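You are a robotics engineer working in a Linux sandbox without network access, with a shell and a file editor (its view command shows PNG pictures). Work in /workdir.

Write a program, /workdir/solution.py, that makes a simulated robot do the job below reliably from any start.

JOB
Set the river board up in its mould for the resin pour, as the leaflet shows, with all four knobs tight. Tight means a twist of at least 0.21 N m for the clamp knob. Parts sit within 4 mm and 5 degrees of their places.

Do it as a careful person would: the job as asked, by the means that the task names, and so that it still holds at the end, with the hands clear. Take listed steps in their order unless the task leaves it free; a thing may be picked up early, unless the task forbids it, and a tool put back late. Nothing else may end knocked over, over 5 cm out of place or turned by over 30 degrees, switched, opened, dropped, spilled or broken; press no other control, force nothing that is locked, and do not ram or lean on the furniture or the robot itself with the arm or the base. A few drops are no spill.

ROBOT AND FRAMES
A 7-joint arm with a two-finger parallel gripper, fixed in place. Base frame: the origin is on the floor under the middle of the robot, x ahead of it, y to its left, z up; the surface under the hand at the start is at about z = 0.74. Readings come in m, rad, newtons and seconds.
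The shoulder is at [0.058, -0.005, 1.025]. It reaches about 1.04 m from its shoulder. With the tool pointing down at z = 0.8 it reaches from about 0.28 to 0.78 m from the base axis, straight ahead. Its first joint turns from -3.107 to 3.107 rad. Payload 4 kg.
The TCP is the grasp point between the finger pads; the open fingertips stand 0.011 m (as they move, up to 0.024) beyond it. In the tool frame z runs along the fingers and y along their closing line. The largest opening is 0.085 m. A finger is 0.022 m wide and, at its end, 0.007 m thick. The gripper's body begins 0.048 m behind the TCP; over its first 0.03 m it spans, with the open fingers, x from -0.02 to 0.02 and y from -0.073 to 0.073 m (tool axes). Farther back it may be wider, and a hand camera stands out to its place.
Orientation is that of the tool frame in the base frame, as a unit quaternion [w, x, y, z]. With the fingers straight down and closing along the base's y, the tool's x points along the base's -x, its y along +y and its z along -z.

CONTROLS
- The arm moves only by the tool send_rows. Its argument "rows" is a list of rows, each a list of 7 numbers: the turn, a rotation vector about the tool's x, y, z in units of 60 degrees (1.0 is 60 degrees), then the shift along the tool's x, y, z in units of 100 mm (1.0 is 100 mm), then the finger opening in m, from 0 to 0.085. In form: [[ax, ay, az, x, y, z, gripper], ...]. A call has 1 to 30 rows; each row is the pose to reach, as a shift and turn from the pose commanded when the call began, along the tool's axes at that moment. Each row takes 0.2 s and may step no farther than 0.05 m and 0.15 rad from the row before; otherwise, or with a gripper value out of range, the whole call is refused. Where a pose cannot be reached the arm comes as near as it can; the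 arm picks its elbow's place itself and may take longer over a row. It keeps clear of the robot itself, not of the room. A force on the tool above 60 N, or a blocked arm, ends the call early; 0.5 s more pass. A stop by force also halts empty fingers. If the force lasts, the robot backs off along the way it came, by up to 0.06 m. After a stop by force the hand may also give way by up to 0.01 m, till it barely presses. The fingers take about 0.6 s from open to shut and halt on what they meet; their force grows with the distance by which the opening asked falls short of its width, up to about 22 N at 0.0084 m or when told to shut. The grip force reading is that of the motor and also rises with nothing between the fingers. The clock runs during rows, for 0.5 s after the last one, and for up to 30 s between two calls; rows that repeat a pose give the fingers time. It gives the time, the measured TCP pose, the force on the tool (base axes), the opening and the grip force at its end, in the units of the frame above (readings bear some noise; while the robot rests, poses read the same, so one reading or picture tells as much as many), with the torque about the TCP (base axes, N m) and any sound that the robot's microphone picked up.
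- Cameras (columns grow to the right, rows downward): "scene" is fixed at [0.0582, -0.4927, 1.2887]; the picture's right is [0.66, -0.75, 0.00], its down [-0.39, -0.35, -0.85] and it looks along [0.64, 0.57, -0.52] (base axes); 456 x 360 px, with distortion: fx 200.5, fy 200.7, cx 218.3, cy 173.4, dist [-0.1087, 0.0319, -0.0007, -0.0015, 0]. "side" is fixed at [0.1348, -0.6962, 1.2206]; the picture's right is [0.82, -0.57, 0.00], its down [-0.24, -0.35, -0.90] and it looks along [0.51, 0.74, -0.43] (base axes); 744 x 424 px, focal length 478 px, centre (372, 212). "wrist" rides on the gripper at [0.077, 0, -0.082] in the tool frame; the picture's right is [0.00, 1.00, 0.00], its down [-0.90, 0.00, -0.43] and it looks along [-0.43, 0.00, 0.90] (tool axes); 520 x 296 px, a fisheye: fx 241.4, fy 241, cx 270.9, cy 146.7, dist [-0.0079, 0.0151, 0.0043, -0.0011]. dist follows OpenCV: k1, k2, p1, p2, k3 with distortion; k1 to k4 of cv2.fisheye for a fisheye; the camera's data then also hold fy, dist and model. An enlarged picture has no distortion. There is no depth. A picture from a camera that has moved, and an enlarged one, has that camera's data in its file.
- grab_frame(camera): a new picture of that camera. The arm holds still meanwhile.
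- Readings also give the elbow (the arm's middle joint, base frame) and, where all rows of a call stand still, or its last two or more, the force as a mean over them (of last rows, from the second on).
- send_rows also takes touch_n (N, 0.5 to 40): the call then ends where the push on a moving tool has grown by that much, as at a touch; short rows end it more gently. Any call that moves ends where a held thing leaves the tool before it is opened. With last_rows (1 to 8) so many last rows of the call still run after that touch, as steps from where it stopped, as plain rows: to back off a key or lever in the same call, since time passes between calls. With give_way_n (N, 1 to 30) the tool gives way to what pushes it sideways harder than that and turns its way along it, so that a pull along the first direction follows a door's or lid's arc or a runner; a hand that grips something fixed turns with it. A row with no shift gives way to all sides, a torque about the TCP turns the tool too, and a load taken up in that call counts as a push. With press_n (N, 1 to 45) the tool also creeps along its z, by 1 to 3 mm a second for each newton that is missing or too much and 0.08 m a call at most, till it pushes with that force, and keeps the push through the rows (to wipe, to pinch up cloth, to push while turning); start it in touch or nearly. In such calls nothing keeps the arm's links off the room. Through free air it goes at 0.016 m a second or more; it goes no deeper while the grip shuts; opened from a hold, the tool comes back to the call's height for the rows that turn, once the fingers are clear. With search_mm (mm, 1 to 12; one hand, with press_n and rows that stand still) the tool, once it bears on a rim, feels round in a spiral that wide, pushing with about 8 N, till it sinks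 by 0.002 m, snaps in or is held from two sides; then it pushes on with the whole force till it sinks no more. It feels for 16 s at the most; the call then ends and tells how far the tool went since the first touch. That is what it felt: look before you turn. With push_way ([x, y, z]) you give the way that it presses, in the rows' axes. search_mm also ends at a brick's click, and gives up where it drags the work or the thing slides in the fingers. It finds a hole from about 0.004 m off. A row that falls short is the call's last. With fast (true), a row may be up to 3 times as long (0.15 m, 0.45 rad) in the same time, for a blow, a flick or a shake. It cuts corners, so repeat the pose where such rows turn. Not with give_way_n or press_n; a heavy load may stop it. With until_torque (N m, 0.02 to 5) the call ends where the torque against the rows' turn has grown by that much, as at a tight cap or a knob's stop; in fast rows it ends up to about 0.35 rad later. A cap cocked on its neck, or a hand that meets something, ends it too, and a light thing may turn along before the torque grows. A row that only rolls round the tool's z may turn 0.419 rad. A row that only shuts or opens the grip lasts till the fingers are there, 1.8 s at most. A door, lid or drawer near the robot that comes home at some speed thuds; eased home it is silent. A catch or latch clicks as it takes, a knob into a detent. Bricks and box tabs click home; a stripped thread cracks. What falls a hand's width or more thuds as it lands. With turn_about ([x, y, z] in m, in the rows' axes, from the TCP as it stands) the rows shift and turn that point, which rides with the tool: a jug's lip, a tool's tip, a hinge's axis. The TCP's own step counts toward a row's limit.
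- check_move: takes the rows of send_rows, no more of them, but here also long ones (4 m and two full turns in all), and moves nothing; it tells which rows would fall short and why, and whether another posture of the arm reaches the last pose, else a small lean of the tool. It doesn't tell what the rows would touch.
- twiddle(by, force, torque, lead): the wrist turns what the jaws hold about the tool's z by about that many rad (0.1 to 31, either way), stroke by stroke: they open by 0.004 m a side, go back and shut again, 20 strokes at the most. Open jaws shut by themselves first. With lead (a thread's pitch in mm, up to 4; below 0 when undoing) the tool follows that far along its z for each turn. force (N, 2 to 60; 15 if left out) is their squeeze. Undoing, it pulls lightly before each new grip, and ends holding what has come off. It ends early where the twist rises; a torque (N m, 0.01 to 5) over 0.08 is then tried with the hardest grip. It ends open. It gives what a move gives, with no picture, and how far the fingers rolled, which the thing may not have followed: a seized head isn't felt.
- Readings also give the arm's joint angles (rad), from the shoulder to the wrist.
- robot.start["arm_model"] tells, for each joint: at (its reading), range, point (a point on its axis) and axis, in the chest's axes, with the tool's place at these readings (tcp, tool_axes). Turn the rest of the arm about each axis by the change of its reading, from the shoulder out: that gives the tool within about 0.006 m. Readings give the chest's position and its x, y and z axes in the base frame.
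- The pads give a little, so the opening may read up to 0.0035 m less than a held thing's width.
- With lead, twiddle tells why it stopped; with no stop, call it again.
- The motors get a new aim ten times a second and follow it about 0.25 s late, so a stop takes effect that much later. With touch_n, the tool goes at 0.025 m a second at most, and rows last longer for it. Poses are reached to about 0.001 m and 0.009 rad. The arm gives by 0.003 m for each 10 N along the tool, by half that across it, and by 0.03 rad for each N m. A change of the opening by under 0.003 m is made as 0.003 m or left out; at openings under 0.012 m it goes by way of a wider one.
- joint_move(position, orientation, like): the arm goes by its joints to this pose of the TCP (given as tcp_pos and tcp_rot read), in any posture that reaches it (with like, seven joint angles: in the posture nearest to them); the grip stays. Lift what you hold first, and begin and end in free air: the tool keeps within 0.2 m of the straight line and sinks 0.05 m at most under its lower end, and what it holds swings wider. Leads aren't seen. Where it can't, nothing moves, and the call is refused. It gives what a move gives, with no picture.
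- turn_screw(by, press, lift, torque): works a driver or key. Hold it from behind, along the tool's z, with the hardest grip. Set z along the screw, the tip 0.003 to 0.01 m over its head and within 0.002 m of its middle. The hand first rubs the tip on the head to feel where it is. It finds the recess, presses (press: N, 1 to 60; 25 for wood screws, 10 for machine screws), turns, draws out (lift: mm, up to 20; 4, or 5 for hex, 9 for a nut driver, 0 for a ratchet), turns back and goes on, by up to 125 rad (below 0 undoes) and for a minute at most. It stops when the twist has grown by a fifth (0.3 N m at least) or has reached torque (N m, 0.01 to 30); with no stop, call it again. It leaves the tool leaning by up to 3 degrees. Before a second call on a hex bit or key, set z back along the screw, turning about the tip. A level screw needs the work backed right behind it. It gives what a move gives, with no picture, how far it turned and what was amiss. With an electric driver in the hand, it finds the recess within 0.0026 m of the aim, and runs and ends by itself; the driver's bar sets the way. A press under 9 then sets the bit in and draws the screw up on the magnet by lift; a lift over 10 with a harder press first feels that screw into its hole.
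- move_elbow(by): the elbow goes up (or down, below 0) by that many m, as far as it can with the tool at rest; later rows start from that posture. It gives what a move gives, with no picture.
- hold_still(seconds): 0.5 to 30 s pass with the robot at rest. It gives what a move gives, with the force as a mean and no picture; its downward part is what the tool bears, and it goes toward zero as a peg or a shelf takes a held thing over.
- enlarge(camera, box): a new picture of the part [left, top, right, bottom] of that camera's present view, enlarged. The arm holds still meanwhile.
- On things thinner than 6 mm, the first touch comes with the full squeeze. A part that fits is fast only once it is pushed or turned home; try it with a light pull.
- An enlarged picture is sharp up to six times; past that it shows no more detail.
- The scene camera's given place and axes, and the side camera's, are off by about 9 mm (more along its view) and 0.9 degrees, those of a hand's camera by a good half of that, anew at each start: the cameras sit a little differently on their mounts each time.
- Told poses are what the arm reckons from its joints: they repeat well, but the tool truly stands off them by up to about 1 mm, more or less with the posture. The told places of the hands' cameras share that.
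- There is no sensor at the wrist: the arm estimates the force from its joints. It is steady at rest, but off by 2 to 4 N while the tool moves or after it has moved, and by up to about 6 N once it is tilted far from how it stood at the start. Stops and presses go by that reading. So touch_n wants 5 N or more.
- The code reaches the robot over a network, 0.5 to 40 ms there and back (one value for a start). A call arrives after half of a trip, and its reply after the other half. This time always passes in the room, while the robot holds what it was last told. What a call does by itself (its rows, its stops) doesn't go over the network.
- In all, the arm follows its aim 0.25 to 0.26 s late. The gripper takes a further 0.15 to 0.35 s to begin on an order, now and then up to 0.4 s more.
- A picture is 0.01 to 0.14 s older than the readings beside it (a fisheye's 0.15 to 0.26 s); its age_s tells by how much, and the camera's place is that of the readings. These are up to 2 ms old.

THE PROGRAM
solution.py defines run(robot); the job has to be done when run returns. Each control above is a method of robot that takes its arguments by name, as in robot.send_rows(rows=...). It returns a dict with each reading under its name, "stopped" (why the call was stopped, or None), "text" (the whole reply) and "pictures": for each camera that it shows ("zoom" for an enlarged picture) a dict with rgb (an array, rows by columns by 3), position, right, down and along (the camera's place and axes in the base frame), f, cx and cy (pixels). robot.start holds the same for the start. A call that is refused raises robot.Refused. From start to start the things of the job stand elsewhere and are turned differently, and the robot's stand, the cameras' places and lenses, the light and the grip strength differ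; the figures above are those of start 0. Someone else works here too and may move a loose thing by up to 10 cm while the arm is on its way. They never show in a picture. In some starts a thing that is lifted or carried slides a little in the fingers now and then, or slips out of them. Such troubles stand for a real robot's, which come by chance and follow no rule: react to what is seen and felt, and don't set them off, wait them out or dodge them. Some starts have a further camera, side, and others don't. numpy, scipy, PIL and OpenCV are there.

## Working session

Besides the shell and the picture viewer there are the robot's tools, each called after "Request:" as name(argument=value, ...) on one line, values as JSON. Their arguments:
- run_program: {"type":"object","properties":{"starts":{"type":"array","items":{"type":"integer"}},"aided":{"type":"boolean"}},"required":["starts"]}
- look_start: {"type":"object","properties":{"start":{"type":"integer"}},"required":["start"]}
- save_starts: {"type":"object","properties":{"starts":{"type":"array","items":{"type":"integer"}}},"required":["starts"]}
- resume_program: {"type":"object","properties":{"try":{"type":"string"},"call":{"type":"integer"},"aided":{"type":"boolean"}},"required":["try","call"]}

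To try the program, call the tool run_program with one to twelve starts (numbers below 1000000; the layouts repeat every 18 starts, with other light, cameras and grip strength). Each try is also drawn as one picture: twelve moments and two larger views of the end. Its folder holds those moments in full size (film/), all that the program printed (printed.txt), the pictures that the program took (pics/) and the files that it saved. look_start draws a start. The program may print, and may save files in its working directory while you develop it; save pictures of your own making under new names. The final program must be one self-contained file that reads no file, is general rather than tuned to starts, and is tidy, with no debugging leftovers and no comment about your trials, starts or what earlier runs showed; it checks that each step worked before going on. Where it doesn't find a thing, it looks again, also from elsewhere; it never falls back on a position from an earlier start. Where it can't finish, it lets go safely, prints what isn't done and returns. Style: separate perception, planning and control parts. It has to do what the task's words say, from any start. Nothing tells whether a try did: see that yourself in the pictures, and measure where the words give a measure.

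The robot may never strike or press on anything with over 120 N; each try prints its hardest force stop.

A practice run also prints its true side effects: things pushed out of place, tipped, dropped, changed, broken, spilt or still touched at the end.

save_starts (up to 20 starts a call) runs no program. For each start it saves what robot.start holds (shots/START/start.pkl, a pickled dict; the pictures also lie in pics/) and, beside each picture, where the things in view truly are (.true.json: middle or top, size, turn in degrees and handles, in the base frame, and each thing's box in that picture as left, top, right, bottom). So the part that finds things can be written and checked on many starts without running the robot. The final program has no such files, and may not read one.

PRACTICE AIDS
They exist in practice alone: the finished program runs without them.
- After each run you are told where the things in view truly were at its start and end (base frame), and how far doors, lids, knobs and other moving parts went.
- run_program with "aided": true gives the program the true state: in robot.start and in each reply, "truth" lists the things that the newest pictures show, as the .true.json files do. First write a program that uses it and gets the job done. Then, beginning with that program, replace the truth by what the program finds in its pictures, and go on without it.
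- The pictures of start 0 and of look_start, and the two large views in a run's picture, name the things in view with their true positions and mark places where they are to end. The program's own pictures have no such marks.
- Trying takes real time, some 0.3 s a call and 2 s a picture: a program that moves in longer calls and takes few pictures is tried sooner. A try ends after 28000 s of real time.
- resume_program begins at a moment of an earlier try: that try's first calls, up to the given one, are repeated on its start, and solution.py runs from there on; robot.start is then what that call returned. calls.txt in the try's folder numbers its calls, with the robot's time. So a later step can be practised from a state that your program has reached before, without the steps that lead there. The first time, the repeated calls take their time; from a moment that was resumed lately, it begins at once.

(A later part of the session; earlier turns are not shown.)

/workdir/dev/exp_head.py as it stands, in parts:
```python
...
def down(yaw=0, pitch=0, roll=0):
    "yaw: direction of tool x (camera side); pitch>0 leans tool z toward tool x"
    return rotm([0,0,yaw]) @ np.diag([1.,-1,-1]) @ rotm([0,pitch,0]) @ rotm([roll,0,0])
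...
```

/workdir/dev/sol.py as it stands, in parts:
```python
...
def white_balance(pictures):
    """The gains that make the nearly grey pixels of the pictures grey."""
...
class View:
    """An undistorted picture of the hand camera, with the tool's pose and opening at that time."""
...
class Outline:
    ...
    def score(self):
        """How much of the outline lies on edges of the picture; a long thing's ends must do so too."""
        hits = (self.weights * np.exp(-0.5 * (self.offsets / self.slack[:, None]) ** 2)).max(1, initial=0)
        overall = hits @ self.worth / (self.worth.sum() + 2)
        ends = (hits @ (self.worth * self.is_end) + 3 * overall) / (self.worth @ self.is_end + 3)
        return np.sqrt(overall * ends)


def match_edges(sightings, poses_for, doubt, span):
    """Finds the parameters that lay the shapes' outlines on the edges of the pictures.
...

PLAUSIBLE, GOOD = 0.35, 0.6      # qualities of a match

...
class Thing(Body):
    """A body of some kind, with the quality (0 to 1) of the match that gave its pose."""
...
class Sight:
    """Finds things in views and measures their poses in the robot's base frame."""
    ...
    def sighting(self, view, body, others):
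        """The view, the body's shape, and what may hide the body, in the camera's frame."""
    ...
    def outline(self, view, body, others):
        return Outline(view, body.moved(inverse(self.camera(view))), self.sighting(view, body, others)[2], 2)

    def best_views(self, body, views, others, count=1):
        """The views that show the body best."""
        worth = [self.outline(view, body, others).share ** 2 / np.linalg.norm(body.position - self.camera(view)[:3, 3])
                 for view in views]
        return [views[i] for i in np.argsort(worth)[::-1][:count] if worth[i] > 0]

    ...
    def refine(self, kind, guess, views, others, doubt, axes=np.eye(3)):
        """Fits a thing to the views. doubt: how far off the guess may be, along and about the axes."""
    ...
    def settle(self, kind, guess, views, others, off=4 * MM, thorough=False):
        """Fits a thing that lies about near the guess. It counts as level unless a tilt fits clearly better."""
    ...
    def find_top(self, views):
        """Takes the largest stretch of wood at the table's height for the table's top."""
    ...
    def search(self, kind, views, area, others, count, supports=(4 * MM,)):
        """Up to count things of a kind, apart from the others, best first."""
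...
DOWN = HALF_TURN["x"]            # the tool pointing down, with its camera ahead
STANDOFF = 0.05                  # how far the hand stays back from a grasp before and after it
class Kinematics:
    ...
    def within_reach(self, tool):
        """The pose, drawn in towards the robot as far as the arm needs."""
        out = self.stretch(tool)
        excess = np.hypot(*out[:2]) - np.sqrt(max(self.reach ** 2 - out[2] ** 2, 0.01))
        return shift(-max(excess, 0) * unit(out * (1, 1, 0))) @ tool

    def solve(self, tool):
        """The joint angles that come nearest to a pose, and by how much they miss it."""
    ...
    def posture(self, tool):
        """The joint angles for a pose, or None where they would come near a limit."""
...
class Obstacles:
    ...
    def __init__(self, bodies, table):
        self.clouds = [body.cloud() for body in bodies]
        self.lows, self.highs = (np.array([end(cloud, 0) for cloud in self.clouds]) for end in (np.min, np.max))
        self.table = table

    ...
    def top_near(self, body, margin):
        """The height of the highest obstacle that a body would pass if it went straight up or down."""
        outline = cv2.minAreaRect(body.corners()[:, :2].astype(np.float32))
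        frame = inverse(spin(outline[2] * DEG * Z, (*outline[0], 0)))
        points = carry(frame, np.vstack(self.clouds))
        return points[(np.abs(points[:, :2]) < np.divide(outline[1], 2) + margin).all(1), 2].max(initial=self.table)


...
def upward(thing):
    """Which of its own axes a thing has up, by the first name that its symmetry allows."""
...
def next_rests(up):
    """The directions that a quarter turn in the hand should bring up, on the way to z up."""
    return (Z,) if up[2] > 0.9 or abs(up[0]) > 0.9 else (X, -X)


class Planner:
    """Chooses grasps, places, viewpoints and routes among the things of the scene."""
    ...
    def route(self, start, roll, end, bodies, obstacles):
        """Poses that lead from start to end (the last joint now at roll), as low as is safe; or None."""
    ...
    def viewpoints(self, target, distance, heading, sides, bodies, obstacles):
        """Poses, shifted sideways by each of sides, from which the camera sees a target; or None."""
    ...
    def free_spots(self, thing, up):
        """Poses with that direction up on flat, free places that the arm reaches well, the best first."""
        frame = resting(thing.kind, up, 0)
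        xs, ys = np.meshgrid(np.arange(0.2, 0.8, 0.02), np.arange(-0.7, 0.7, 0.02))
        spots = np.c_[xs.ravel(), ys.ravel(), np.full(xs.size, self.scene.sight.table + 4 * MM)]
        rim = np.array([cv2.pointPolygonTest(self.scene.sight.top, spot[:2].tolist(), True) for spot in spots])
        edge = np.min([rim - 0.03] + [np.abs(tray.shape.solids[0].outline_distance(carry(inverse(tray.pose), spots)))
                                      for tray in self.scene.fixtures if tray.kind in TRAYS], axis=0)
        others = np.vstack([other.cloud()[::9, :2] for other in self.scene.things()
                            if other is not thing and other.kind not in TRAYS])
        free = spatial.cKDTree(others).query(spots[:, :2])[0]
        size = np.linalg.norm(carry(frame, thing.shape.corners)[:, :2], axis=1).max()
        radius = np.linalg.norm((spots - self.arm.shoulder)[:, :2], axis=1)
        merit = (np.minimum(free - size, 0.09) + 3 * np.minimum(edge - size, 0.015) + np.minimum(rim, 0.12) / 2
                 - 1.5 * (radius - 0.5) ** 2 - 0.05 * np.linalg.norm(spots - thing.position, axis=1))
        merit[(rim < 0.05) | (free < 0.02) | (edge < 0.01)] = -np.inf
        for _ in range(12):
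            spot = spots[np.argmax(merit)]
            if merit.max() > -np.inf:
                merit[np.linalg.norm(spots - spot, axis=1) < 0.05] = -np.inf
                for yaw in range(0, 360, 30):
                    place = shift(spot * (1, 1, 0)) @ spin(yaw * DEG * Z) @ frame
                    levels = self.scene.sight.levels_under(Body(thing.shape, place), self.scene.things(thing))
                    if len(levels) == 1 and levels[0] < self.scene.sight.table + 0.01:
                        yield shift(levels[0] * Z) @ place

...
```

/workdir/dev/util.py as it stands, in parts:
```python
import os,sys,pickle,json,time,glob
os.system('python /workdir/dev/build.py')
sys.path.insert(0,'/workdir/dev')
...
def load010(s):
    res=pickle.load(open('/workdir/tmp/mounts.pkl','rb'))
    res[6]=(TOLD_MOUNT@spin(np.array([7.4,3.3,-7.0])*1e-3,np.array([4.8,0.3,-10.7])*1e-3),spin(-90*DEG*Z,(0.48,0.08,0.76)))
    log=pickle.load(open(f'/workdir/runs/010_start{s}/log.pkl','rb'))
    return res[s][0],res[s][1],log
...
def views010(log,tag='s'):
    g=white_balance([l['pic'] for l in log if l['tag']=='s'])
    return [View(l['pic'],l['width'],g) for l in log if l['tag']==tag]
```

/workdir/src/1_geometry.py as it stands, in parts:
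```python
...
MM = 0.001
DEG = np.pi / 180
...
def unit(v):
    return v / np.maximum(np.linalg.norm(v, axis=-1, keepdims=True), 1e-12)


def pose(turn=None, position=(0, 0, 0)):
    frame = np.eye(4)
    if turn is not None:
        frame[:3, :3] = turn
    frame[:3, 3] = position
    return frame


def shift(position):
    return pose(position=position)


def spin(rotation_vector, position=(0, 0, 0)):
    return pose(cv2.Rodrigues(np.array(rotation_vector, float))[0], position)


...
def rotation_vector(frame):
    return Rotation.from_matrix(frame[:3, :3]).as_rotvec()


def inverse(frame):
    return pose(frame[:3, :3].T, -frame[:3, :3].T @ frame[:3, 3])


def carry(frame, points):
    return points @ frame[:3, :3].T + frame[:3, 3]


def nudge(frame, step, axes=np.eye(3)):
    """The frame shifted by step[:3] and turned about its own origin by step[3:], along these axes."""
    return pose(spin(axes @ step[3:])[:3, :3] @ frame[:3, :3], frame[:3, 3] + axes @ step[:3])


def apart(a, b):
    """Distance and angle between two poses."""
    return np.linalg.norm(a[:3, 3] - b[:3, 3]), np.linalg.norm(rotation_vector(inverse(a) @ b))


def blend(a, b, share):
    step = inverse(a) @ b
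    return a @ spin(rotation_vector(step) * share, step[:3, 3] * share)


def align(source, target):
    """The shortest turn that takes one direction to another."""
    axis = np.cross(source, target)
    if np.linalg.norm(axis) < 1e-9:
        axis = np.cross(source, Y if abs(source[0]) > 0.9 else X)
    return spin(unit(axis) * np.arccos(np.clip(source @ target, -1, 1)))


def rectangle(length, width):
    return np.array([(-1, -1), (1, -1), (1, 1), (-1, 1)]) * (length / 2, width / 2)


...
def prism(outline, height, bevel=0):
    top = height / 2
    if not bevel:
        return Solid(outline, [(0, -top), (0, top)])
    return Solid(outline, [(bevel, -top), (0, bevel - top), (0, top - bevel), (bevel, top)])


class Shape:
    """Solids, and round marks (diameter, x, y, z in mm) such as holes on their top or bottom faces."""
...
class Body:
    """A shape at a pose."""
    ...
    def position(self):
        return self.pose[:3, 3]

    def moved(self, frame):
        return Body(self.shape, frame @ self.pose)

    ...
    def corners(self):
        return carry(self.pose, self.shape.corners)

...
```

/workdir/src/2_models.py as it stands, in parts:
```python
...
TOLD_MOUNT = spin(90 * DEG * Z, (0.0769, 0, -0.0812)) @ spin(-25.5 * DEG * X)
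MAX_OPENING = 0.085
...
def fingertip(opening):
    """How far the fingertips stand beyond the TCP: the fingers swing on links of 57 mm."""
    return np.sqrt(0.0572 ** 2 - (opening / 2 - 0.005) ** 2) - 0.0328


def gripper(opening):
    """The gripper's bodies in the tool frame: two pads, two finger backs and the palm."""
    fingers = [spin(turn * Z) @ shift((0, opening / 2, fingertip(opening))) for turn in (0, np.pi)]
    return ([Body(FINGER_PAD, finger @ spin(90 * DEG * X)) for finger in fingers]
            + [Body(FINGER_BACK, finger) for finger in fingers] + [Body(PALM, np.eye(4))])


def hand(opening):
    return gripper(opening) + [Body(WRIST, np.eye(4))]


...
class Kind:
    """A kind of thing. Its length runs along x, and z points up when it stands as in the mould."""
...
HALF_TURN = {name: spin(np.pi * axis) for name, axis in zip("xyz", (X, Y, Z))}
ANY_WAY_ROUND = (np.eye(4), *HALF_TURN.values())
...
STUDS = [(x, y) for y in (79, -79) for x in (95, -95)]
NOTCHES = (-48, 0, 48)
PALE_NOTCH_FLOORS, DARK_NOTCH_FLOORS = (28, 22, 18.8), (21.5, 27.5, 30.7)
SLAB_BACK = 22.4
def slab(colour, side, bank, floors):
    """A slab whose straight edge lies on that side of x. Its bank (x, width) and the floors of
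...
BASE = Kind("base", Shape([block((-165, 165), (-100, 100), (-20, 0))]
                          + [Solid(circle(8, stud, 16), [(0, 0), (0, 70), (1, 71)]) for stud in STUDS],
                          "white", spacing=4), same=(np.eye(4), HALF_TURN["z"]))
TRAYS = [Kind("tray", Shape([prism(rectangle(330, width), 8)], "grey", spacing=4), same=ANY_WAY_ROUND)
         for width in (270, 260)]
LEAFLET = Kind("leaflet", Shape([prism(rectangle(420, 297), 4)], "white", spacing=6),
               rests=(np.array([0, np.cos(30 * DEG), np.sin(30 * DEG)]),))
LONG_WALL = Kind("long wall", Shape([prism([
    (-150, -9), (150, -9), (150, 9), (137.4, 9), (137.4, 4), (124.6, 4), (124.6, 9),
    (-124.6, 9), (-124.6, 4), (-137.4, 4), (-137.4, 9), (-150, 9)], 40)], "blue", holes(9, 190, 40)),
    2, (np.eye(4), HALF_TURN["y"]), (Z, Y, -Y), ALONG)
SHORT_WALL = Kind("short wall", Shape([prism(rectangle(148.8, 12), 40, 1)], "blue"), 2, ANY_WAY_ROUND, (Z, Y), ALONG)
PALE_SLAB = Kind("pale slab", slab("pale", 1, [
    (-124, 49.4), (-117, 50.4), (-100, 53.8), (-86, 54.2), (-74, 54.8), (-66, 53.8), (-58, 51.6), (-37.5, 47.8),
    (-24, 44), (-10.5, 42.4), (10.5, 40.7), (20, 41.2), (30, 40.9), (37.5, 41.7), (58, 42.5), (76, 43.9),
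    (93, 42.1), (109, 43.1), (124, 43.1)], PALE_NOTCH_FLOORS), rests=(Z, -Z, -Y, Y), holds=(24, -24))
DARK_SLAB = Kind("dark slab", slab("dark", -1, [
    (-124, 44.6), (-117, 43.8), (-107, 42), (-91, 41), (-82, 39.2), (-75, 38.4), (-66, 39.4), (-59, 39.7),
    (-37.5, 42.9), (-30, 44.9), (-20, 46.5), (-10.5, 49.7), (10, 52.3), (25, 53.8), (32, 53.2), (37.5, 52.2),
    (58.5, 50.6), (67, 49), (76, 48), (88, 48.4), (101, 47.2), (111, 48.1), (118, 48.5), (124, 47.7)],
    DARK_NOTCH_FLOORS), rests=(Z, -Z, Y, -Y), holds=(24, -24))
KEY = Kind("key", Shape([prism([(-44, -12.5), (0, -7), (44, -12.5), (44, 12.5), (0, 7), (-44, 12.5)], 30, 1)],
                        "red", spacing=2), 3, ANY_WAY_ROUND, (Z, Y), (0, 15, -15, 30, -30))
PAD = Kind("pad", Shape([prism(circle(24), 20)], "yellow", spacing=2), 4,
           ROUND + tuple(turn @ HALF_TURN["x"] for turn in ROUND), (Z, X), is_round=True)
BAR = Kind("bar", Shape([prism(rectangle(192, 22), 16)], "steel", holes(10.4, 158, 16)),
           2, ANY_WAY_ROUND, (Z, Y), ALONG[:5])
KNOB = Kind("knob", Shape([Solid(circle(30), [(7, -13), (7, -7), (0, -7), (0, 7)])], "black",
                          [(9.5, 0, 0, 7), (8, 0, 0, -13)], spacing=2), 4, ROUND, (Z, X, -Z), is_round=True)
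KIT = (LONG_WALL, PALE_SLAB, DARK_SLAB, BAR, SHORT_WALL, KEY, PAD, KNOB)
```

```bash
cd /workdir && git init -q 2>/dev/null; cat >> src/2_models.py <<'EOF'


@dataclass(eq=False)
class Slot:
    """A part's place in the mould's frame."""
    kind: Kind
    pose: np.ndarray
    entry: float                     # how far above its place the part meets what guides it
    guides: tuple = ()               # the kinds of part that guide its ends
    slide: float = 0                 # how far along y it is pushed after it has been set down


def slot_at(kind, x, y, z, yaw, entry, guides=(), slide=0):
    return Slot(kind, spin(yaw * DEG * Z, np.array([x, y, z]) * MM), entry * MM, guides, slide * MM)


SLABS = (PALE_SLAB, DARK_SLAB)
STEPS = {
    "long walls": [slot_at(LONG_WALL, 0, 79, 20, 180, 71), slot_at(LONG_WALL, 0, -79, 20, 0, 71)],
    "short walls": [slot_at(SHORT_WALL, x, 0, 20, 90, 40, (LONG_WALL,)) for x in (131, -131)],
    "slabs": [slot_at(kind, 0, side * 47.2, 10, 0, 40, (SHORT_WALL,), side * 19) for kind, side in zip(SLABS, (1, -1))],
    "keys": [slot_at(KEY, NOTCHES[i], (DARK_NOTCH_FLOORS[i] - PALE_NOTCH_FLOORS[i]) / 2, 15, 90, 20, SLABS)
             for i in (1, 0, 2)],
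    "pads": [slot_at(PAD, x, y, 30, 0, 20, SLABS) for y in (47.2, -47.2) for x in (95, -95)],
    "bars": [slot_at(BAR, x, 0, 48, 90, 31) for x in (95, -95)],
    "knobs": [slot_at(KNOB, x, y, 69, 0, 15) for x, y in STUDS],
}
EOF
cat > src/4b_scene.py <<'EOF'
EOF
rm src/4b_scene.py
cat >> src/4_sight.py <<'EOF'

    def calibrate(self, base, base_view, finger_view):
        """Measures where the camera sits on the hand, from the fingers and from the level base."""
        pads, backs = gripper(finger_view.opening)[:2], gripper(finger_view.opening)[2:]

        def finger_sightings():
            return [(finger_view, pad.shape, [part.moved(inverse(self.mount)) for part in backs]) for pad in pads]

        def finger_poses(step):
            return [inverse(nudge(self.mount, step)) @ pad.pose for pad in pads]

        def all_poses(step):
            return finger_poses(step[:6]) + [inverse(base_view.tool @ nudge(self.mount, step[:6]))
                                             @ nudge(base.pose, step[6:])]

        for off, span in ((6 * MM, 45), (3 * MM, 12)):
            self.mount = nudge(self.mount, match_edges(finger_sightings(), finger_poses, [off] * 3 + [0.004] * 3, span)[0])
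        base = self.refine(BASE, base.pose, [base_view], [], [6 * MM] * 3 + [0.012, 0.012, 0.02])
        base.pose = levelled(base.pose)
        for span in (10, 3):
            doubt = [2 * MM] * 3 + [0.01] * 3 + [4 * MM] * 3 + [1e-6, 1e-6, 0.01]
            step, outlines = match_edges(finger_sightings() + [self.sighting(base_view, base, [])], all_poses, doubt, span)
            self.mount, base.pose = nudge(self.mount, step[:6]), nudge(base.pose, step[6:])
        self.table = base.corners()[:, 2].min()
        base.quality = min(outline.score() for outline in outlines)
        return base

    def in_hand(self, held, view):
        """Fits a held thing (tool frame), which may have slid or swung between the pads."""
        def fit(slide, swing):
            grip = shift(fingertip(view.opening) * Z - 8 * MM * Z)
            guess = view.tool @ shift(slide) @ grip @ spin(swing * DEG * Y) @ inverse(grip) @ held.pose
            doubt = (3 * MM, 0.7 * MM, 2 * MM, 0.01, 0.04, 0.01)
            return self.refine(held.kind, guess, [view], [], doubt, view.tool[:3, :3])

        best = fit((0, 0, 0), 0)
        if best.quality < GOOD:
            fits = [fit(np.array(slide) * MM, swing) for swing in (0, 7, -7, 15, -15, 25, -25)
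                    for slide in ((0, 0, 0), (0, 0, 7), (8, 0, 3), (-8, 0, 3))]
            other = max(fits, key=lambda thing: thing.quality)
            best = other if other.quality > best.quality + 0.05 else best
        return Thing(held.shape, inverse(view.tool) @ best.pose, held.kind, best.quality)


class Scene:
    """What is known of the things on the table."""

    def __init__(self):
        self.sight = Sight(TABLE_HEIGHT)
        self.base = None
        self.fixtures, self.loose, self.placed = [], [], {}

    def things(self, without=None):
        every = [self.base, *self.fixtures, *self.loose, *self.placed.values()]
        return [thing for thing in every if thing is not None and thing is not without]

    def missing(self, kind):
        return kind.count - sum(thing.kind is kind for thing in self.things())

    def search_fixtures(self, views):
        """Finds the table's top, the base, the leaflet and the trays."""
        self.sight.find_top(views)
        self.fixtures = []
        if self.base is None:
            self.base = next(iter(self.sight.search(BASE, views, WORK_AREA, [], 1, (0,))), None)
        for kind in (LEAFLET, TRAY):
            self.fixtures += self.sight.search(kind, views, WORK_AREA, self.things(), kind.count, (0,))

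    def search_parts(self, views, area=None, kinds=KIT, supports=(4 * MM,)):
        """Finds the parts that aren't accounted for."""
        for kind in kinds:
            if self.missing(kind) > 0:
                self.loose += self.sight.search(kind, views, area or WORK_AREA, self.things(), self.missing(kind), supports)

    def search_near(self, position, kind, views):
        """Looks for a part that was moved or dropped, also on top of other things."""
        area = (position[:2] - 0.18, position[:2] + 0.18)
        self.search_parts(views, area, [kind], np.array([4, 22, 42, 60]) * MM)

    def review(self, views, wanted=None):
        """Measures the wanted part anew and checks that the other loose parts in view are where they were."""
        gone = []
        for thing in list(self.loose):
            others = self.things(thing)
            outlines = [self.sight.outline(view, thing, others) for view in views]
            best = max(outlines, key=lambda outline: outline.share)
            if thing is wanted or (best.share > 0.5 and best.score() < GOOD):
                found = self.sight.settle(thing.kind, thing.pose, views, others, thorough=thing is wanted)
                thing.pose, thing.quality = found.pose, found.quality
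                if thing.quality < DOUBTFUL:
                    self.loose.remove(thing)
                    gone.append(thing)
        for thing in gone:
            self.search_near(thing.position, thing.kind, views)

    def move_mould(self, frame):
        """Puts the base at a pose, with all that stands on it."""
        move = frame @ inverse(self.base.pose)
        for thing in (self.base, *self.placed.values()):
            thing.pose = move @ thing.pose

    def measure_mould(self, views, hiders=(), off=2 * MM):
        """Measures the base's pose anew. False if it isn't near where it was."""
        found = self.sight.refine(BASE, self.base.pose, views, [*self.things(self.base), *hiders],
                                  (off, off, 0.3 * MM, 1e-6, 1e-6, 5 * off))
        if found.quality > PLAUSIBLE:
            self.move_mould(found.pose)
        return found.quality > PLAUSIBLE

    def measure_guides(self, slot, views, hiders=()):
        for guide in self.guides(slot):
            thing = self.placed[guide]
            found = self.sight.refine(thing.kind, thing.pose, views, [*self.things(thing), *hiders],
                                      (0.7 * MM, 0.7 * MM, 0.1 * MM, 1e-6, 1e-6, 0.003))
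            if found.quality > PLAUSIBLE:
                thing.pose = found.pose

    def guides(self, slot):
        """The filled slot that guides each end of a part."""
        options = [other for other in self.placed if other.kind in slot.guides]
        return [min(options, key=lambda other: Body(other.kind.shape, other.pose).distance(end[None], 1)[0])
                for end in ends_of(slot)] if options else []

    def goal(self, slot):
        """Where a part belongs, going by the base and by the parts that guide its ends."""
        goal, guides = self.base.pose @ slot.pose, self.guides(slot)
        if not guides:
            return goal
        first, last = (carry(self.placed[guide].pose @ inverse(guide.pose), end) * (1, 1, 0)
                       for guide, end in zip(guides, ends_of(slot)))
        return pose(align(goal[:3, 0], unit(last - first))[:3, :3] @ goal[:3, :3], (first + last) / 2 + goal[2, 3] * Z)

    def check_slot(self, slot, views, guess=None):
        """Looks for the part at its slot and records whether it sits there."""
        self.placed.pop(slot, None)
        place = self.base.pose @ slot.pose
        found = self.sight.refine(slot.kind, place if guess is None else guess, views, self.things(),
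                                  (1.5 * MM, 1.5 * MM, 0.5 * MM, 0.003, 0.003, 0.015))
        off, turned = apart(found.pose, place)
        if found.quality > PLAUSIBLE and off < 3.3 * MM and turned < 4 * DEG:
            self.placed[slot] = found
        return found


def ends_of(slot):
    return carry(slot.pose, np.outer((-0.5, 0.5), X) * slot.kind.shape.size[0])
EOF
cat > src/6_control.py <<'EOF'


# ======================================================================================
# Control
# ======================================================================================

FAR_BOX, NEAR_BOX, FINGER_BOX = [140, 0, 400, 190], [140, 0, 400, 280], [130, 60, 410, 296]
SURVEY = ((-35, 0.47, 10), (-42, 0.66, 18), (-12, 0.66, 18), (18, 0.66, 18), (48, 0.66, 18), (45, 0.47, 10),
          (5, 0.47, 10))             # the camera's bearing, its distance from the robot and the tool's lean
SURVEY_HEIGHT = 0.45
HOVER = 0.083                        # how high above the base plate a part is looked at before it goes in


class Setback(Exception):
    """A step didn't go as planned."""


def line(start, end, step=0.045):
    """The poses of a straight move, in rows of that length."""
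    distance, angle = apart(start, end)
    count = int(max(distance / step, angle / 0.12) - 1e-6) + 1
    return [blend(start, end, (i + 1) / count) for i in range(count)]


class Arm:
    """The robot's controls in terms of poses. aim is the pose that was last commanded."""

    def __init__(self, robot):
        self.robot, self.opening = robot, MAX_OPENING
        self.read(robot.start)
        self.aim = self.tool

    def read(self, reply):
        self.tool = pose(Rotation.from_quat(np.roll(reply["tcp_rot"], -1)).as_matrix(), reply["tcp_pos"])
        self.joints, self.width = np.array(reply["joint angles"]), reply["width"]
        self.force = np.array(reply["contact_force"])
        return reply

    def send(self, rows, **options):
        """Goes through poses that are a row apart. False if the arm was stopped or fell short."""
        for first in range(0, len(rows), 20):
            start, batch = self.aim, rows[first:first + 20]
            steps = [inverse(start) @ frame for frame in batch]
            numbers = [[*rotation_vector(step) / (60 * DEG), *step[:3, 3] * 10, self.opening] for step in steps]
            reply = self.read(self.robot.send_rows(rows=np.array(numbers).tolist(), **options))
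            self.aim = batch[-1]
            off, turned = apart(self.aim, self.tool)
            if reply["stopped"] or off > 4 * MM or turned > 0.03:
                self.aim = self.tool
                if turned < 0.02:
                    way = unit(batch[-1][:3, 3] - start[:3, 3])
                    near = start[:3, 3] + way * ((self.tool[:3, 3] - start[:3, 3]) @ way)
                    if np.linalg.norm(near - self.tool[:3, 3]) < 3 * MM:
                        self.aim = pose(batch[-1][:3, :3], near)
                return False
        return True

    def follow(self, path):
        """Goes along closely spaced poses in rows as long as are allowed."""
        rows = [self.aim]
        for frame, after in zip(path, path[1:] + [None]):
            if after is None or len(line(rows[-1], after)) > 1:
                rows += line(rows[-1], frame)
        return self.send(rows[1:])

    def go(self, end, step=0.045, **options):
        return self.send(line(self.aim, end, step), **options)

    def go_exactly(self, end):
        """Goes to a pose and takes out what it can of the error that the readings show."""
        for _ in range(4):
            if not self.send(line(self.aim, end, 0.02) + [end]):
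                return False
            miss = inverse(self.tool) @ end
            if np.abs(end[:3, 3] - self.tool[:3, 3]).max() < 0.65 * MM and np.abs(rotation_vector(miss)).max() < 0.006:
                break
            self.aim = self.tool
        self.aim = end
        return True

    def jump(self, end, posture):
        """Goes to a pose by the joints, which also puts the arm in that posture."""
        orientation = np.roll(Rotation.from_matrix(end[:3, :3]).as_quat(), 1)
        self.read(self.robot.joint_move(position=end[:3, 3].tolist(), orientation=orientation.tolist(),
                                        like=posture.tolist()))
        self.aim = end if apart(end, self.tool)[0] < 2 * MM else self.tool

    def raise_elbow(self):
        if abs(self.joints[2]) > 0.3:
            self.read(self.robot.move_elbow(by=0.3))

    def grip(self, opening):
        self.opening = opening
        self.send([self.aim])

    def picture(self, box):
        self.read(self.robot.hold_still(seconds=0.6))
        return self.robot.enlarge(camera="wrist", box=box)["pictures"]["zoom"]


class Worker:
    """Looks at things, takes them and sets them down. held is the thing in the hand, in the tool's frame."""

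    def __init__(self, robot):
        self.arm, self.scene = Arm(robot), Scene()
        self.planner, self.sight = Planner(robot.start, self.scene), self.scene.sight
        self.gains, self.held = None, None

    # Moving about

    def bodies(self):
        return hand(max(self.arm.width, self.arm.opening)) + ([self.held] if self.held else [])

    def check_hold(self):
        if self.held and self.arm.width < 4 * MM:
            raise Setback(f"the {self.held.kind.name} slipped out of the fingers")

    def travel(self, end):
        obstacles = self.planner.obstacles()
        for rise in (0, 0.05, 0.1):
            if rise:
                self.arm.go(self.planner.arm.within_reach(shift(rise * Z) @ self.arm.aim), touch_n=15)
            path = self.planner.route(self.arm.aim, self.arm.joints[6], end, self.bodies(), obstacles)
            arrived = path and self.arm.follow(path)
            self.check_hold()
            if arrived:
                return
        raise Setback("the arm couldn't get there")

    # Looking

    def view(self, box=NEAR_BOX):
        return View(self.arm.picture(box), self.arm.width, self.gains)

    def look_at(self, target, distance, sides=(0,), heading=0):
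        """Views of a place from above, shifted sideways by each of sides."""
        tools = self.planner.viewpoints(target, distance, heading, sides, self.bodies(), self.planner.obstacles())
        if tools is None:
            raise Setback("there is no way to look at that place")
        views = []
        for tool in tools:
            self.travel(tool)
            self.arm.raise_elbow()
            views.append(self.view(FAR_BOX))
        return views

    def survey(self, turn=0):
        """Views of the whole table, taken from a ring of places that is turned by that many degrees."""
        pictures = []
        for bearing, distance, lean in SURVEY:
            ahead = spin((bearing + turn) * DEG * Z, self.planner.arm.shoulder * (1, 1, 0))
            tool = (ahead @ shift((distance, 0, TABLE_HEIGHT + SURVEY_HEIGHT)) @ DOWN @ spin(lean * DEG * Y)
                    @ shift(-TOLD_MOUNT[:3, 3]))
            if self.gains is None and not pictures:
                self.arm.jump(tool, self.planner.arm.solve(tool)[0])
            else:
                self.travel(tool)
            pictures.append(self.arm.picture(FAR_BOX))
        self.gains = white_balance(pictures)
        return [View(picture, self.arm.width, self.gains) for picture in pictures]

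    def explore(self):
        """Finds the base, calibrates the camera on it, and finds everything else."""
        scene = self.scene
        for turn in (0, 10, -10):
            views = self.survey(turn)
            scene.base, self.sight.mount = None, TOLD_MOUNT
            scene.search_fixtures(views)
            if scene.base:
                base_view, = self.look_at(scene.base.position, 0.33)
                ahead = unit(self.arm.aim[:3, 0] * (1, 1, 0))
                self.travel(shift(scene.base.position + 0.07 * ahead + 0.12 * Z) @ align(X, ahead) @ DOWN)
                scene.base = self.sight.calibrate(scene.base, base_view, self.view(FINGER_BOX))
                if scene.base.quality > DOUBTFUL:
                    break
        else:
            raise Setback("the mould's base wasn't found")
        if scene.base.pose[:2, 1].sum() < 0:
            scene.base.pose = scene.base.pose @ HALF_TURN["z"]
        scene.search_fixtures(views)
        return views, base_view

    def inspect(self, thing, heading=0):
        """Measures a loose part from close by, and its neighbours with it."""
        views = self.look_at(thing.position, 0.2 + 0.75 * thing.shape.radius, (-0.04, 0.04), heading)
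        self.scene.review(views, thing)
        return views

    def look_at_mould(self, sides=(0,), heading=0):
        views = self.look_at(self.scene.base.position + 0.03 * Z, 0.29, sides, heading)
        hiders = [self.held.moved(views[-1].tool)] if self.held else []
        if not any(self.scene.measure_mould(views[-1:], hiders, off) for off in (2 * MM, 10 * MM)):
            raise Setback("the mould isn't where it was")
        return views

    # Handling

    def pick(self, thing, pickup, views):
        arm, back = self.arm, shift(-STANDOFF * Z)
        arm.grip(pickup.opening)
        self.travel(thing.pose @ pickup.tool @ back)
        view, others = self.view(), self.scene.things(thing)
        doubt = (1.5 * MM, 1.5 * MM, 0.7 * MM, 0.005, 0.005, 0.01)
        close = self.sight.refine(thing.kind, thing.pose, [view], others, doubt)
        if close.quality < PLAUSIBLE or apart(close.pose, thing.pose)[0] > 4 * MM:
            raise Setback(f"the {thing.kind.name} isn't where it was")
        thing.pose = self.sight.refine(thing.kind, close.pose, views + [view], others, doubt).pose
        tool = thing.pose @ pickup.tool
        arm.go(tool @ shift(-(pickup.grasp.bite + 0.008) * Z), 0.02)
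        if not arm.go(tool, 0.004, touch_n=8) and apart(arm.tool, tool)[0] > 3 * MM:
            raise Setback(f"the fingers met something on their way to the {thing.kind.name}")
        arm.grip(0)
        if abs(arm.width + 1.5 * MM - pickup.grasp.width) > 5 * MM:
            raise Setback(f"the fingers didn't close on the {thing.kind.name}")
        self.scene.loose.remove(thing)
        self.held = Thing(thing.shape, inverse(pickup.grasp.tool), thing.kind)
        bottom = thing.corners()[:, 2].min()
        rise = max(self.planner.obstacles().top_near(thing, 4 * MM) - bottom, 0) + 0.025
        arm.go(self.planner.arm.within_reach(shift(rise * Z) @ arm.aim), 0.012)
        self.check_hold()

    def measure_held(self, view):
        held = self.sight.in_hand(self.held, view)
        self.check_hold()
        if held.quality > PLAUSIBLE:
            self.held = held

    def tool_for(self, goal):
        """The tool's pose that brings the held thing to a goal, or to its like that needs the least turn."""
        kind, now = self.held.kind, self.arm.aim @ self.held.pose
        if kind.is_round and abs(goal[2, 2]) > 0.9:
            goal = pose(align(now[:3, 2], np.sign(now[2, 2]) * Z)[:3, :3] @ now[:3, :3], goal[:3, 3])
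        return goal @ inverse(self.held.pose)

    def lower(self, tool, entry):
        """Feels its way down to a pose, slowly where the part enters and where it lands.
        Returns how far above that pose it was stopped."""
        heights = [entry + 4 * MM, entry - 4 * MM, 3 * MM, -3 * MM] if entry > 8 * MM else [entry + 4 * MM, -3 * MM]
        marks = [shift(height * Z) @ tool for height in heights]
        self.arm.go_exactly(marks[0])
        self.check_hold()
        rows = [row for start, end, step in zip(marks, marks[1:], (2 * MM, 5 * MM, 2 * MM))
                for row in line(start, end, step)]
        self.arm.send(rows, touch_n=10)
        self.check_hold()
        return self.arm.tool[2, 3] - tool[2, 3]

    def release(self, opening):
        """Lets go and backs off. Returns the thing as it was left."""
        thing = Thing(self.held.shape, self.arm.tool @ self.held.pose, self.held.kind)
        self.held = None
        self.arm.grip(opening)
        self.arm.go(self.arm.aim @ shift(-STANDOFF * Z), 0.015)
        return thing

    def set_down(self, transfer):
        """Leaves the held thing at a free place."""
        self.travel(shift(0.03 * Z) @ transfer.goal @ inverse(self.held.pose))
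        self.measure_held(self.view())
        self.lower(self.tool_for(transfer.goal), 4 * MM)
        thing = self.release(transfer.opening)
        self.scene.loose.append(thing)
        return thing

    def insert(self, slot, transfer):
        """Brings the held part into its slot; a slab goes in beside it."""
        scene, kind = self.scene, slot.kind
        like = inverse(entry_pose(scene, slot)) @ transfer.goal
        for attempt in range(4):
            goal = entry_pose(scene, slot) @ like
            bottom = Body(kind.shape, goal).corners()[:, 2].min() - scene.base.position[2]
            tool = goal @ inverse(self.held.pose)
            side = tool[:3, 1] * np.sign(tool[:3, 1] @ (self.planner.arm.shoulder - goal[:3, 3])) * (1, 1, 0)
            self.travel(self.planner.arm.within_reach(shift((HOVER - bottom) * Z + 0.03 * side) @ tool))
            view = self.view()
            self.measure_held(view)
            hiders = [self.held.moved(view.tool)]
            if not scene.measure_mould([view], hiders):
                self.look_at_mould()
                continue
            scene.measure_guides(slot, [view], hiders)
            tool = self.tool_for(entry_pose(scene, slot) @ like)
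            self.arm.go(shift((HOVER - bottom) * Z) @ tool)
            short = self.lower(tool, slot.entry)
            if short < (slot.entry + 2 * MM if kind is KNOB else 2.5 * MM):
                return
            self.arm.go(shift((HOVER - bottom) * Z) @ tool, 0.012)
        raise Setback(f"the {kind.name} didn't go in")

    def push_home(self, slot, slab):
        """Pushes a slab against its wall with the shut fingers in its middle notch."""
        side = np.sign(slot.slide)
        floor = (PALE_NOTCH_FLOORS if slab.kind is PALE_SLAB else DARK_NOTCH_FLOORS)[1]
        notch = levelled(slab.pose) @ shift((0, side * (SLAB_BACK - floor - 15) * MM, 3 * MM + fingertip(0)))
        tool = min((notch @ spin(yaw * DEG * Z) @ DOWN for yaw in (90, -90)),
                   key=lambda tool: abs(self.planner.arm.solve(tool)[0][6]))
        self.arm.grip(0)
        self.travel(shift(0.04 * Z) @ tool)
        self.arm.go_exactly(shift(0.012 * Z) @ tool)
        if self.arm.go(tool, 2 * MM, touch_n=8):
            way = side * self.scene.base.pose[:3, 1]
            gap = (self.scene.goal(slot)[:3, 3] - slab.position) @ way
            self.arm.go(shift((gap + 5 * MM) * way) @ tool, 2 * MM, touch_n=8)
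            self.arm.go(shift(-3 * MM * way) @ self.arm.aim)
        self.arm.go(shift(0.05 * Z) @ self.arm.aim)

    def tighten(self):
        """Screws down the knob that the fingers hold on its stud."""
        for _ in range(6):
            reply = self.arm.read(self.arm.robot.twiddle(by=31, force=15, torque=0.3, lead=1.25))
            print(reply["text"])
            if reply["stopped"]:
                break
        self.arm.aim = self.arm.tool


def entry_pose(scene, slot):
    """Where a part is set down: in its slot, or beside it if it is to be pushed there."""
    return shift(-slot.slide * scene.base.pose[:3, 1]) @ scene.goal(slot)
EOF
cat > src/7_job.py <<'EOF'


# ======================================================================================
# Job
# ======================================================================================

class Job:
    """Fills the mould's slots in the leaflet's order."""

    def __init__(self, robot):
        self.worker = Worker(robot)
        self.scene, self.planner, self.arm = self.worker.scene, self.worker.planner, self.worker.arm
        self.surveys = 0

    def begin(self):
        views, base_view = self.worker.explore()
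        for slot in itertools.chain(*STEPS.values()):
            if self.scene.check_slot(slot, [base_view]).quality < DOUBTFUL:
                self.scene.placed.pop(slot, None)
        self.scene.search_parts(views)

    def choose(self, kind):
        """A loose part of that kind, as measured from close by, and the views that show it."""
        for _ in range(8):
            parts = [thing for thing in self.scene.loose if thing.kind is kind]
            if not parts:
                self.surveys += 1
                views = self.worker.survey((-1) ** self.surveys * 4 * (self.surveys % 5))
                self.scene.review(views)
                self.scene.search_parts(views)
                continue
            part = max(parts, key=lambda thing: thing.quality + 0.3 * upward(thing)[2])
            views = self.worker.inspect(part)
            if part in self.scene.loose:
                return part, views
        raise Setback(f"no {kind.name} was found")

    def fill(self, slot):
        worker, kind = self.worker, slot.kind
        part, views = self.choose(kind)
        for _ in range(6):
            goals = [entry_pose(self.scene, slot) @ turn for turn in kind.same]
            lean = 0 if kind is KNOB else 30 * DEG
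            transfer = self.planner.transfer(part, goals, lean, 0.08) if upward(part)[2] > 0 else None
            if transfer:
                break
            staging = self.planner.staging(part, next_rests(upward(part)) + (upward(part),))
            if staging is None:
                raise Setback(f"there is no way to take the {kind.name}")
            worker.pick(part, staging.pickup, views)
            part = worker.set_down(staging)
            views = worker.inspect(part)
            if part not in self.scene.loose:
                part, views = self.choose(kind)
        else:
            raise Setback(f"the {kind.name} couldn't be turned the right way up")
        worker.pick(part, transfer.pickup, views)
        worker.insert(slot, transfer)
        if kind is KNOB:
            worker.tighten()
        part = worker.release(transfer.opening)
        if slot.slide:
            worker.push_home(slot, Thing(kind.shape, pose(transfer.goal[:3, :3], part.position), kind))
        views = worker.look_at_mould()
        self.scene.check_slot(slot, views)
        if slot not in self.scene.placed:
            self.scene.search_near(part.position, kind, views)
            raise Setback(f"the {kind.name} doesn't sit in its place")

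    def recover(self):
        worker = self.worker
        if worker.held:
            worker.release(min(self.arm.width + 0.012, MAX_OPENING))
        else:
            self.arm.grip(min(self.arm.width + 0.012, MAX_OPENING))
            self.arm.go(self.arm.aim @ shift(-STANDOFF * Z), 0.015)

    def do(self):
        self.begin()
        setbacks = 0
        for name, slots in STEPS.items():
            for slot in slots:
                while slot not in self.scene.placed:
                    try:
                        self.fill(slot)
                    except Setback as setback:
                        print(f"{name}: {setback}")
                        setbacks += 1
                        self.recover()
                        if setbacks > 3:
                            return


def run(robot):
    Job(robot).do()
EOF
python - <<'EOF'
def sub(f,a,b,n=1):
    s=open(f).read(); assert s.count(a)>=1,(f,a); open(f,'w').write(s.replace(a,b) if n==0 else s.replace(a,b,n))
import os; os.chdir('/workdir')
sub('src/1_geometry.py','''def rectangle(length''','''def levelled(frame):
    return pose(align(frame[:3, 2], Z)[:3, :3] @ frame[:3, :3], frame[:3, 3])


def rectangle(length''')
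sub('src/4_sight.py','PLAUSIBLE, GOOD = 0.35, 0.6      # qualities of a match','''PLAUSIBLE, DOUBTFUL, GOOD = 0.35, 0.45, 0.6      # qualities of a match
TABLE_HEIGHT = 0.74
WORK_AREA = ((0.12, -0.65), (0.98, 0.92))''')
sub('src/2_models.py','''TRAYS = [Kind("tray", Shape([prism(rectangle(330, width), 8)], "grey", spacing=4), same=ANY_WAY_ROUND)
         for width in (270, 260)]''','''TRAY = Kind("tray", Shape([prism(rectangle(330, 265), 8)], "grey", spacing=4), 2, ANY_WAY_ROUND)''')
sub('src/5_planning.py','if tray.kind in TRAYS','if tray.kind is TRAY')
sub('src/5_planning.py','other.kind not in TRAYS','other.kind is not TRAY')
sub('src/5_planning.py','''        self.lows, self.highs = (np.array([end(cloud, 0) for cloud in self.clouds]) for end in (np.min, np.max))''','''        self.lows, self.highs = (np.array([end(cloud, 0) for cloud in self.clouds]) for end in (np.min, np.max))''')
EOF
cat > dev/t8.py <<'EOF'
from util import *
import sol
mounts=pickle.load(open('tmp/mounts2.pkl','rb'))
for s in (1,2,6,10,13,14,16):
    M,B,log=load010(s); V=views010(log); S=Sight(0.74); S.mount=mounts[s][0]; S.find_top(V)
    base=S.search(BASE,V,WORK_AREA,[],1,(0,))
    F=S.search(TRAY,V,WORK_AREA,base,2,(0,)); line=''
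    for f in sorted(F,key=lambda f:f.position[1]):
        best=[]
        for L in (320,325,330,335,340):
            for W in (250,255,260,265,270,275,280):
                k=Kind('t',Shape([prism(rectangle(L,W),8)],'grey',spacing=8))
                P=f.pose.copy(); P[2,3]=0.744
                vs=S.best_views(f,V,base,3)
                r=S.refine(k,P,vs,base,[.004,.004,1e-5,1e-6,1e-6,.01]); best.append((round(r.quality,2),L,W))
        line+=str([(float(a),b,c) for a,b,c in sorted(best)[::-1][:3]])
    print(s,line)
EOF
time python dev/t8.py
```

```text
1 [(0.34, 330, 280), (0.34, 330, 255), (0.33, 330, 270)]
2 [(0.42, 330, 265), (0.42, 325, 265), (0.41, 340, 265)][(0.44, 340, 250), (0.44, 335, 260), (0.44, 335, 250)]
6 [(0.46, 335, 270), (0.46, 335, 260), (0.46, 335, 255)][(0.47, 330, 260), (0.46, 330, 270), (0.45, 340, 260)]
10 [(0.48, 330, 270), (0.46, 330, 275), (0.46, 330, 265)][(0.5, 330, 260), (0.49, 330, 250), (0.46, 330, 255)]
13 [(0.37, 330, 270), (0.37, 330, 265), (0.37, 330, 255)][(0.43, 335, 260), (0.42, 340, 260), (0.42, 330, 260)]
14 [(0.47, 335, 270), (0.47, 330, 270), (0.47, 320, 270)][(0.46, 330, 260), (0.45, 330, 255), (0.45, 330, 250)]
16 [(0.42, 330, 255), (0.41, 330, 265), (0.41, 330, 260)][(0.43, 330, 260), (0.43, 330, 255), (0.43, 330, 250)]
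real	0m49.570s
user	0m50.870s
sys	0m0.284s
```

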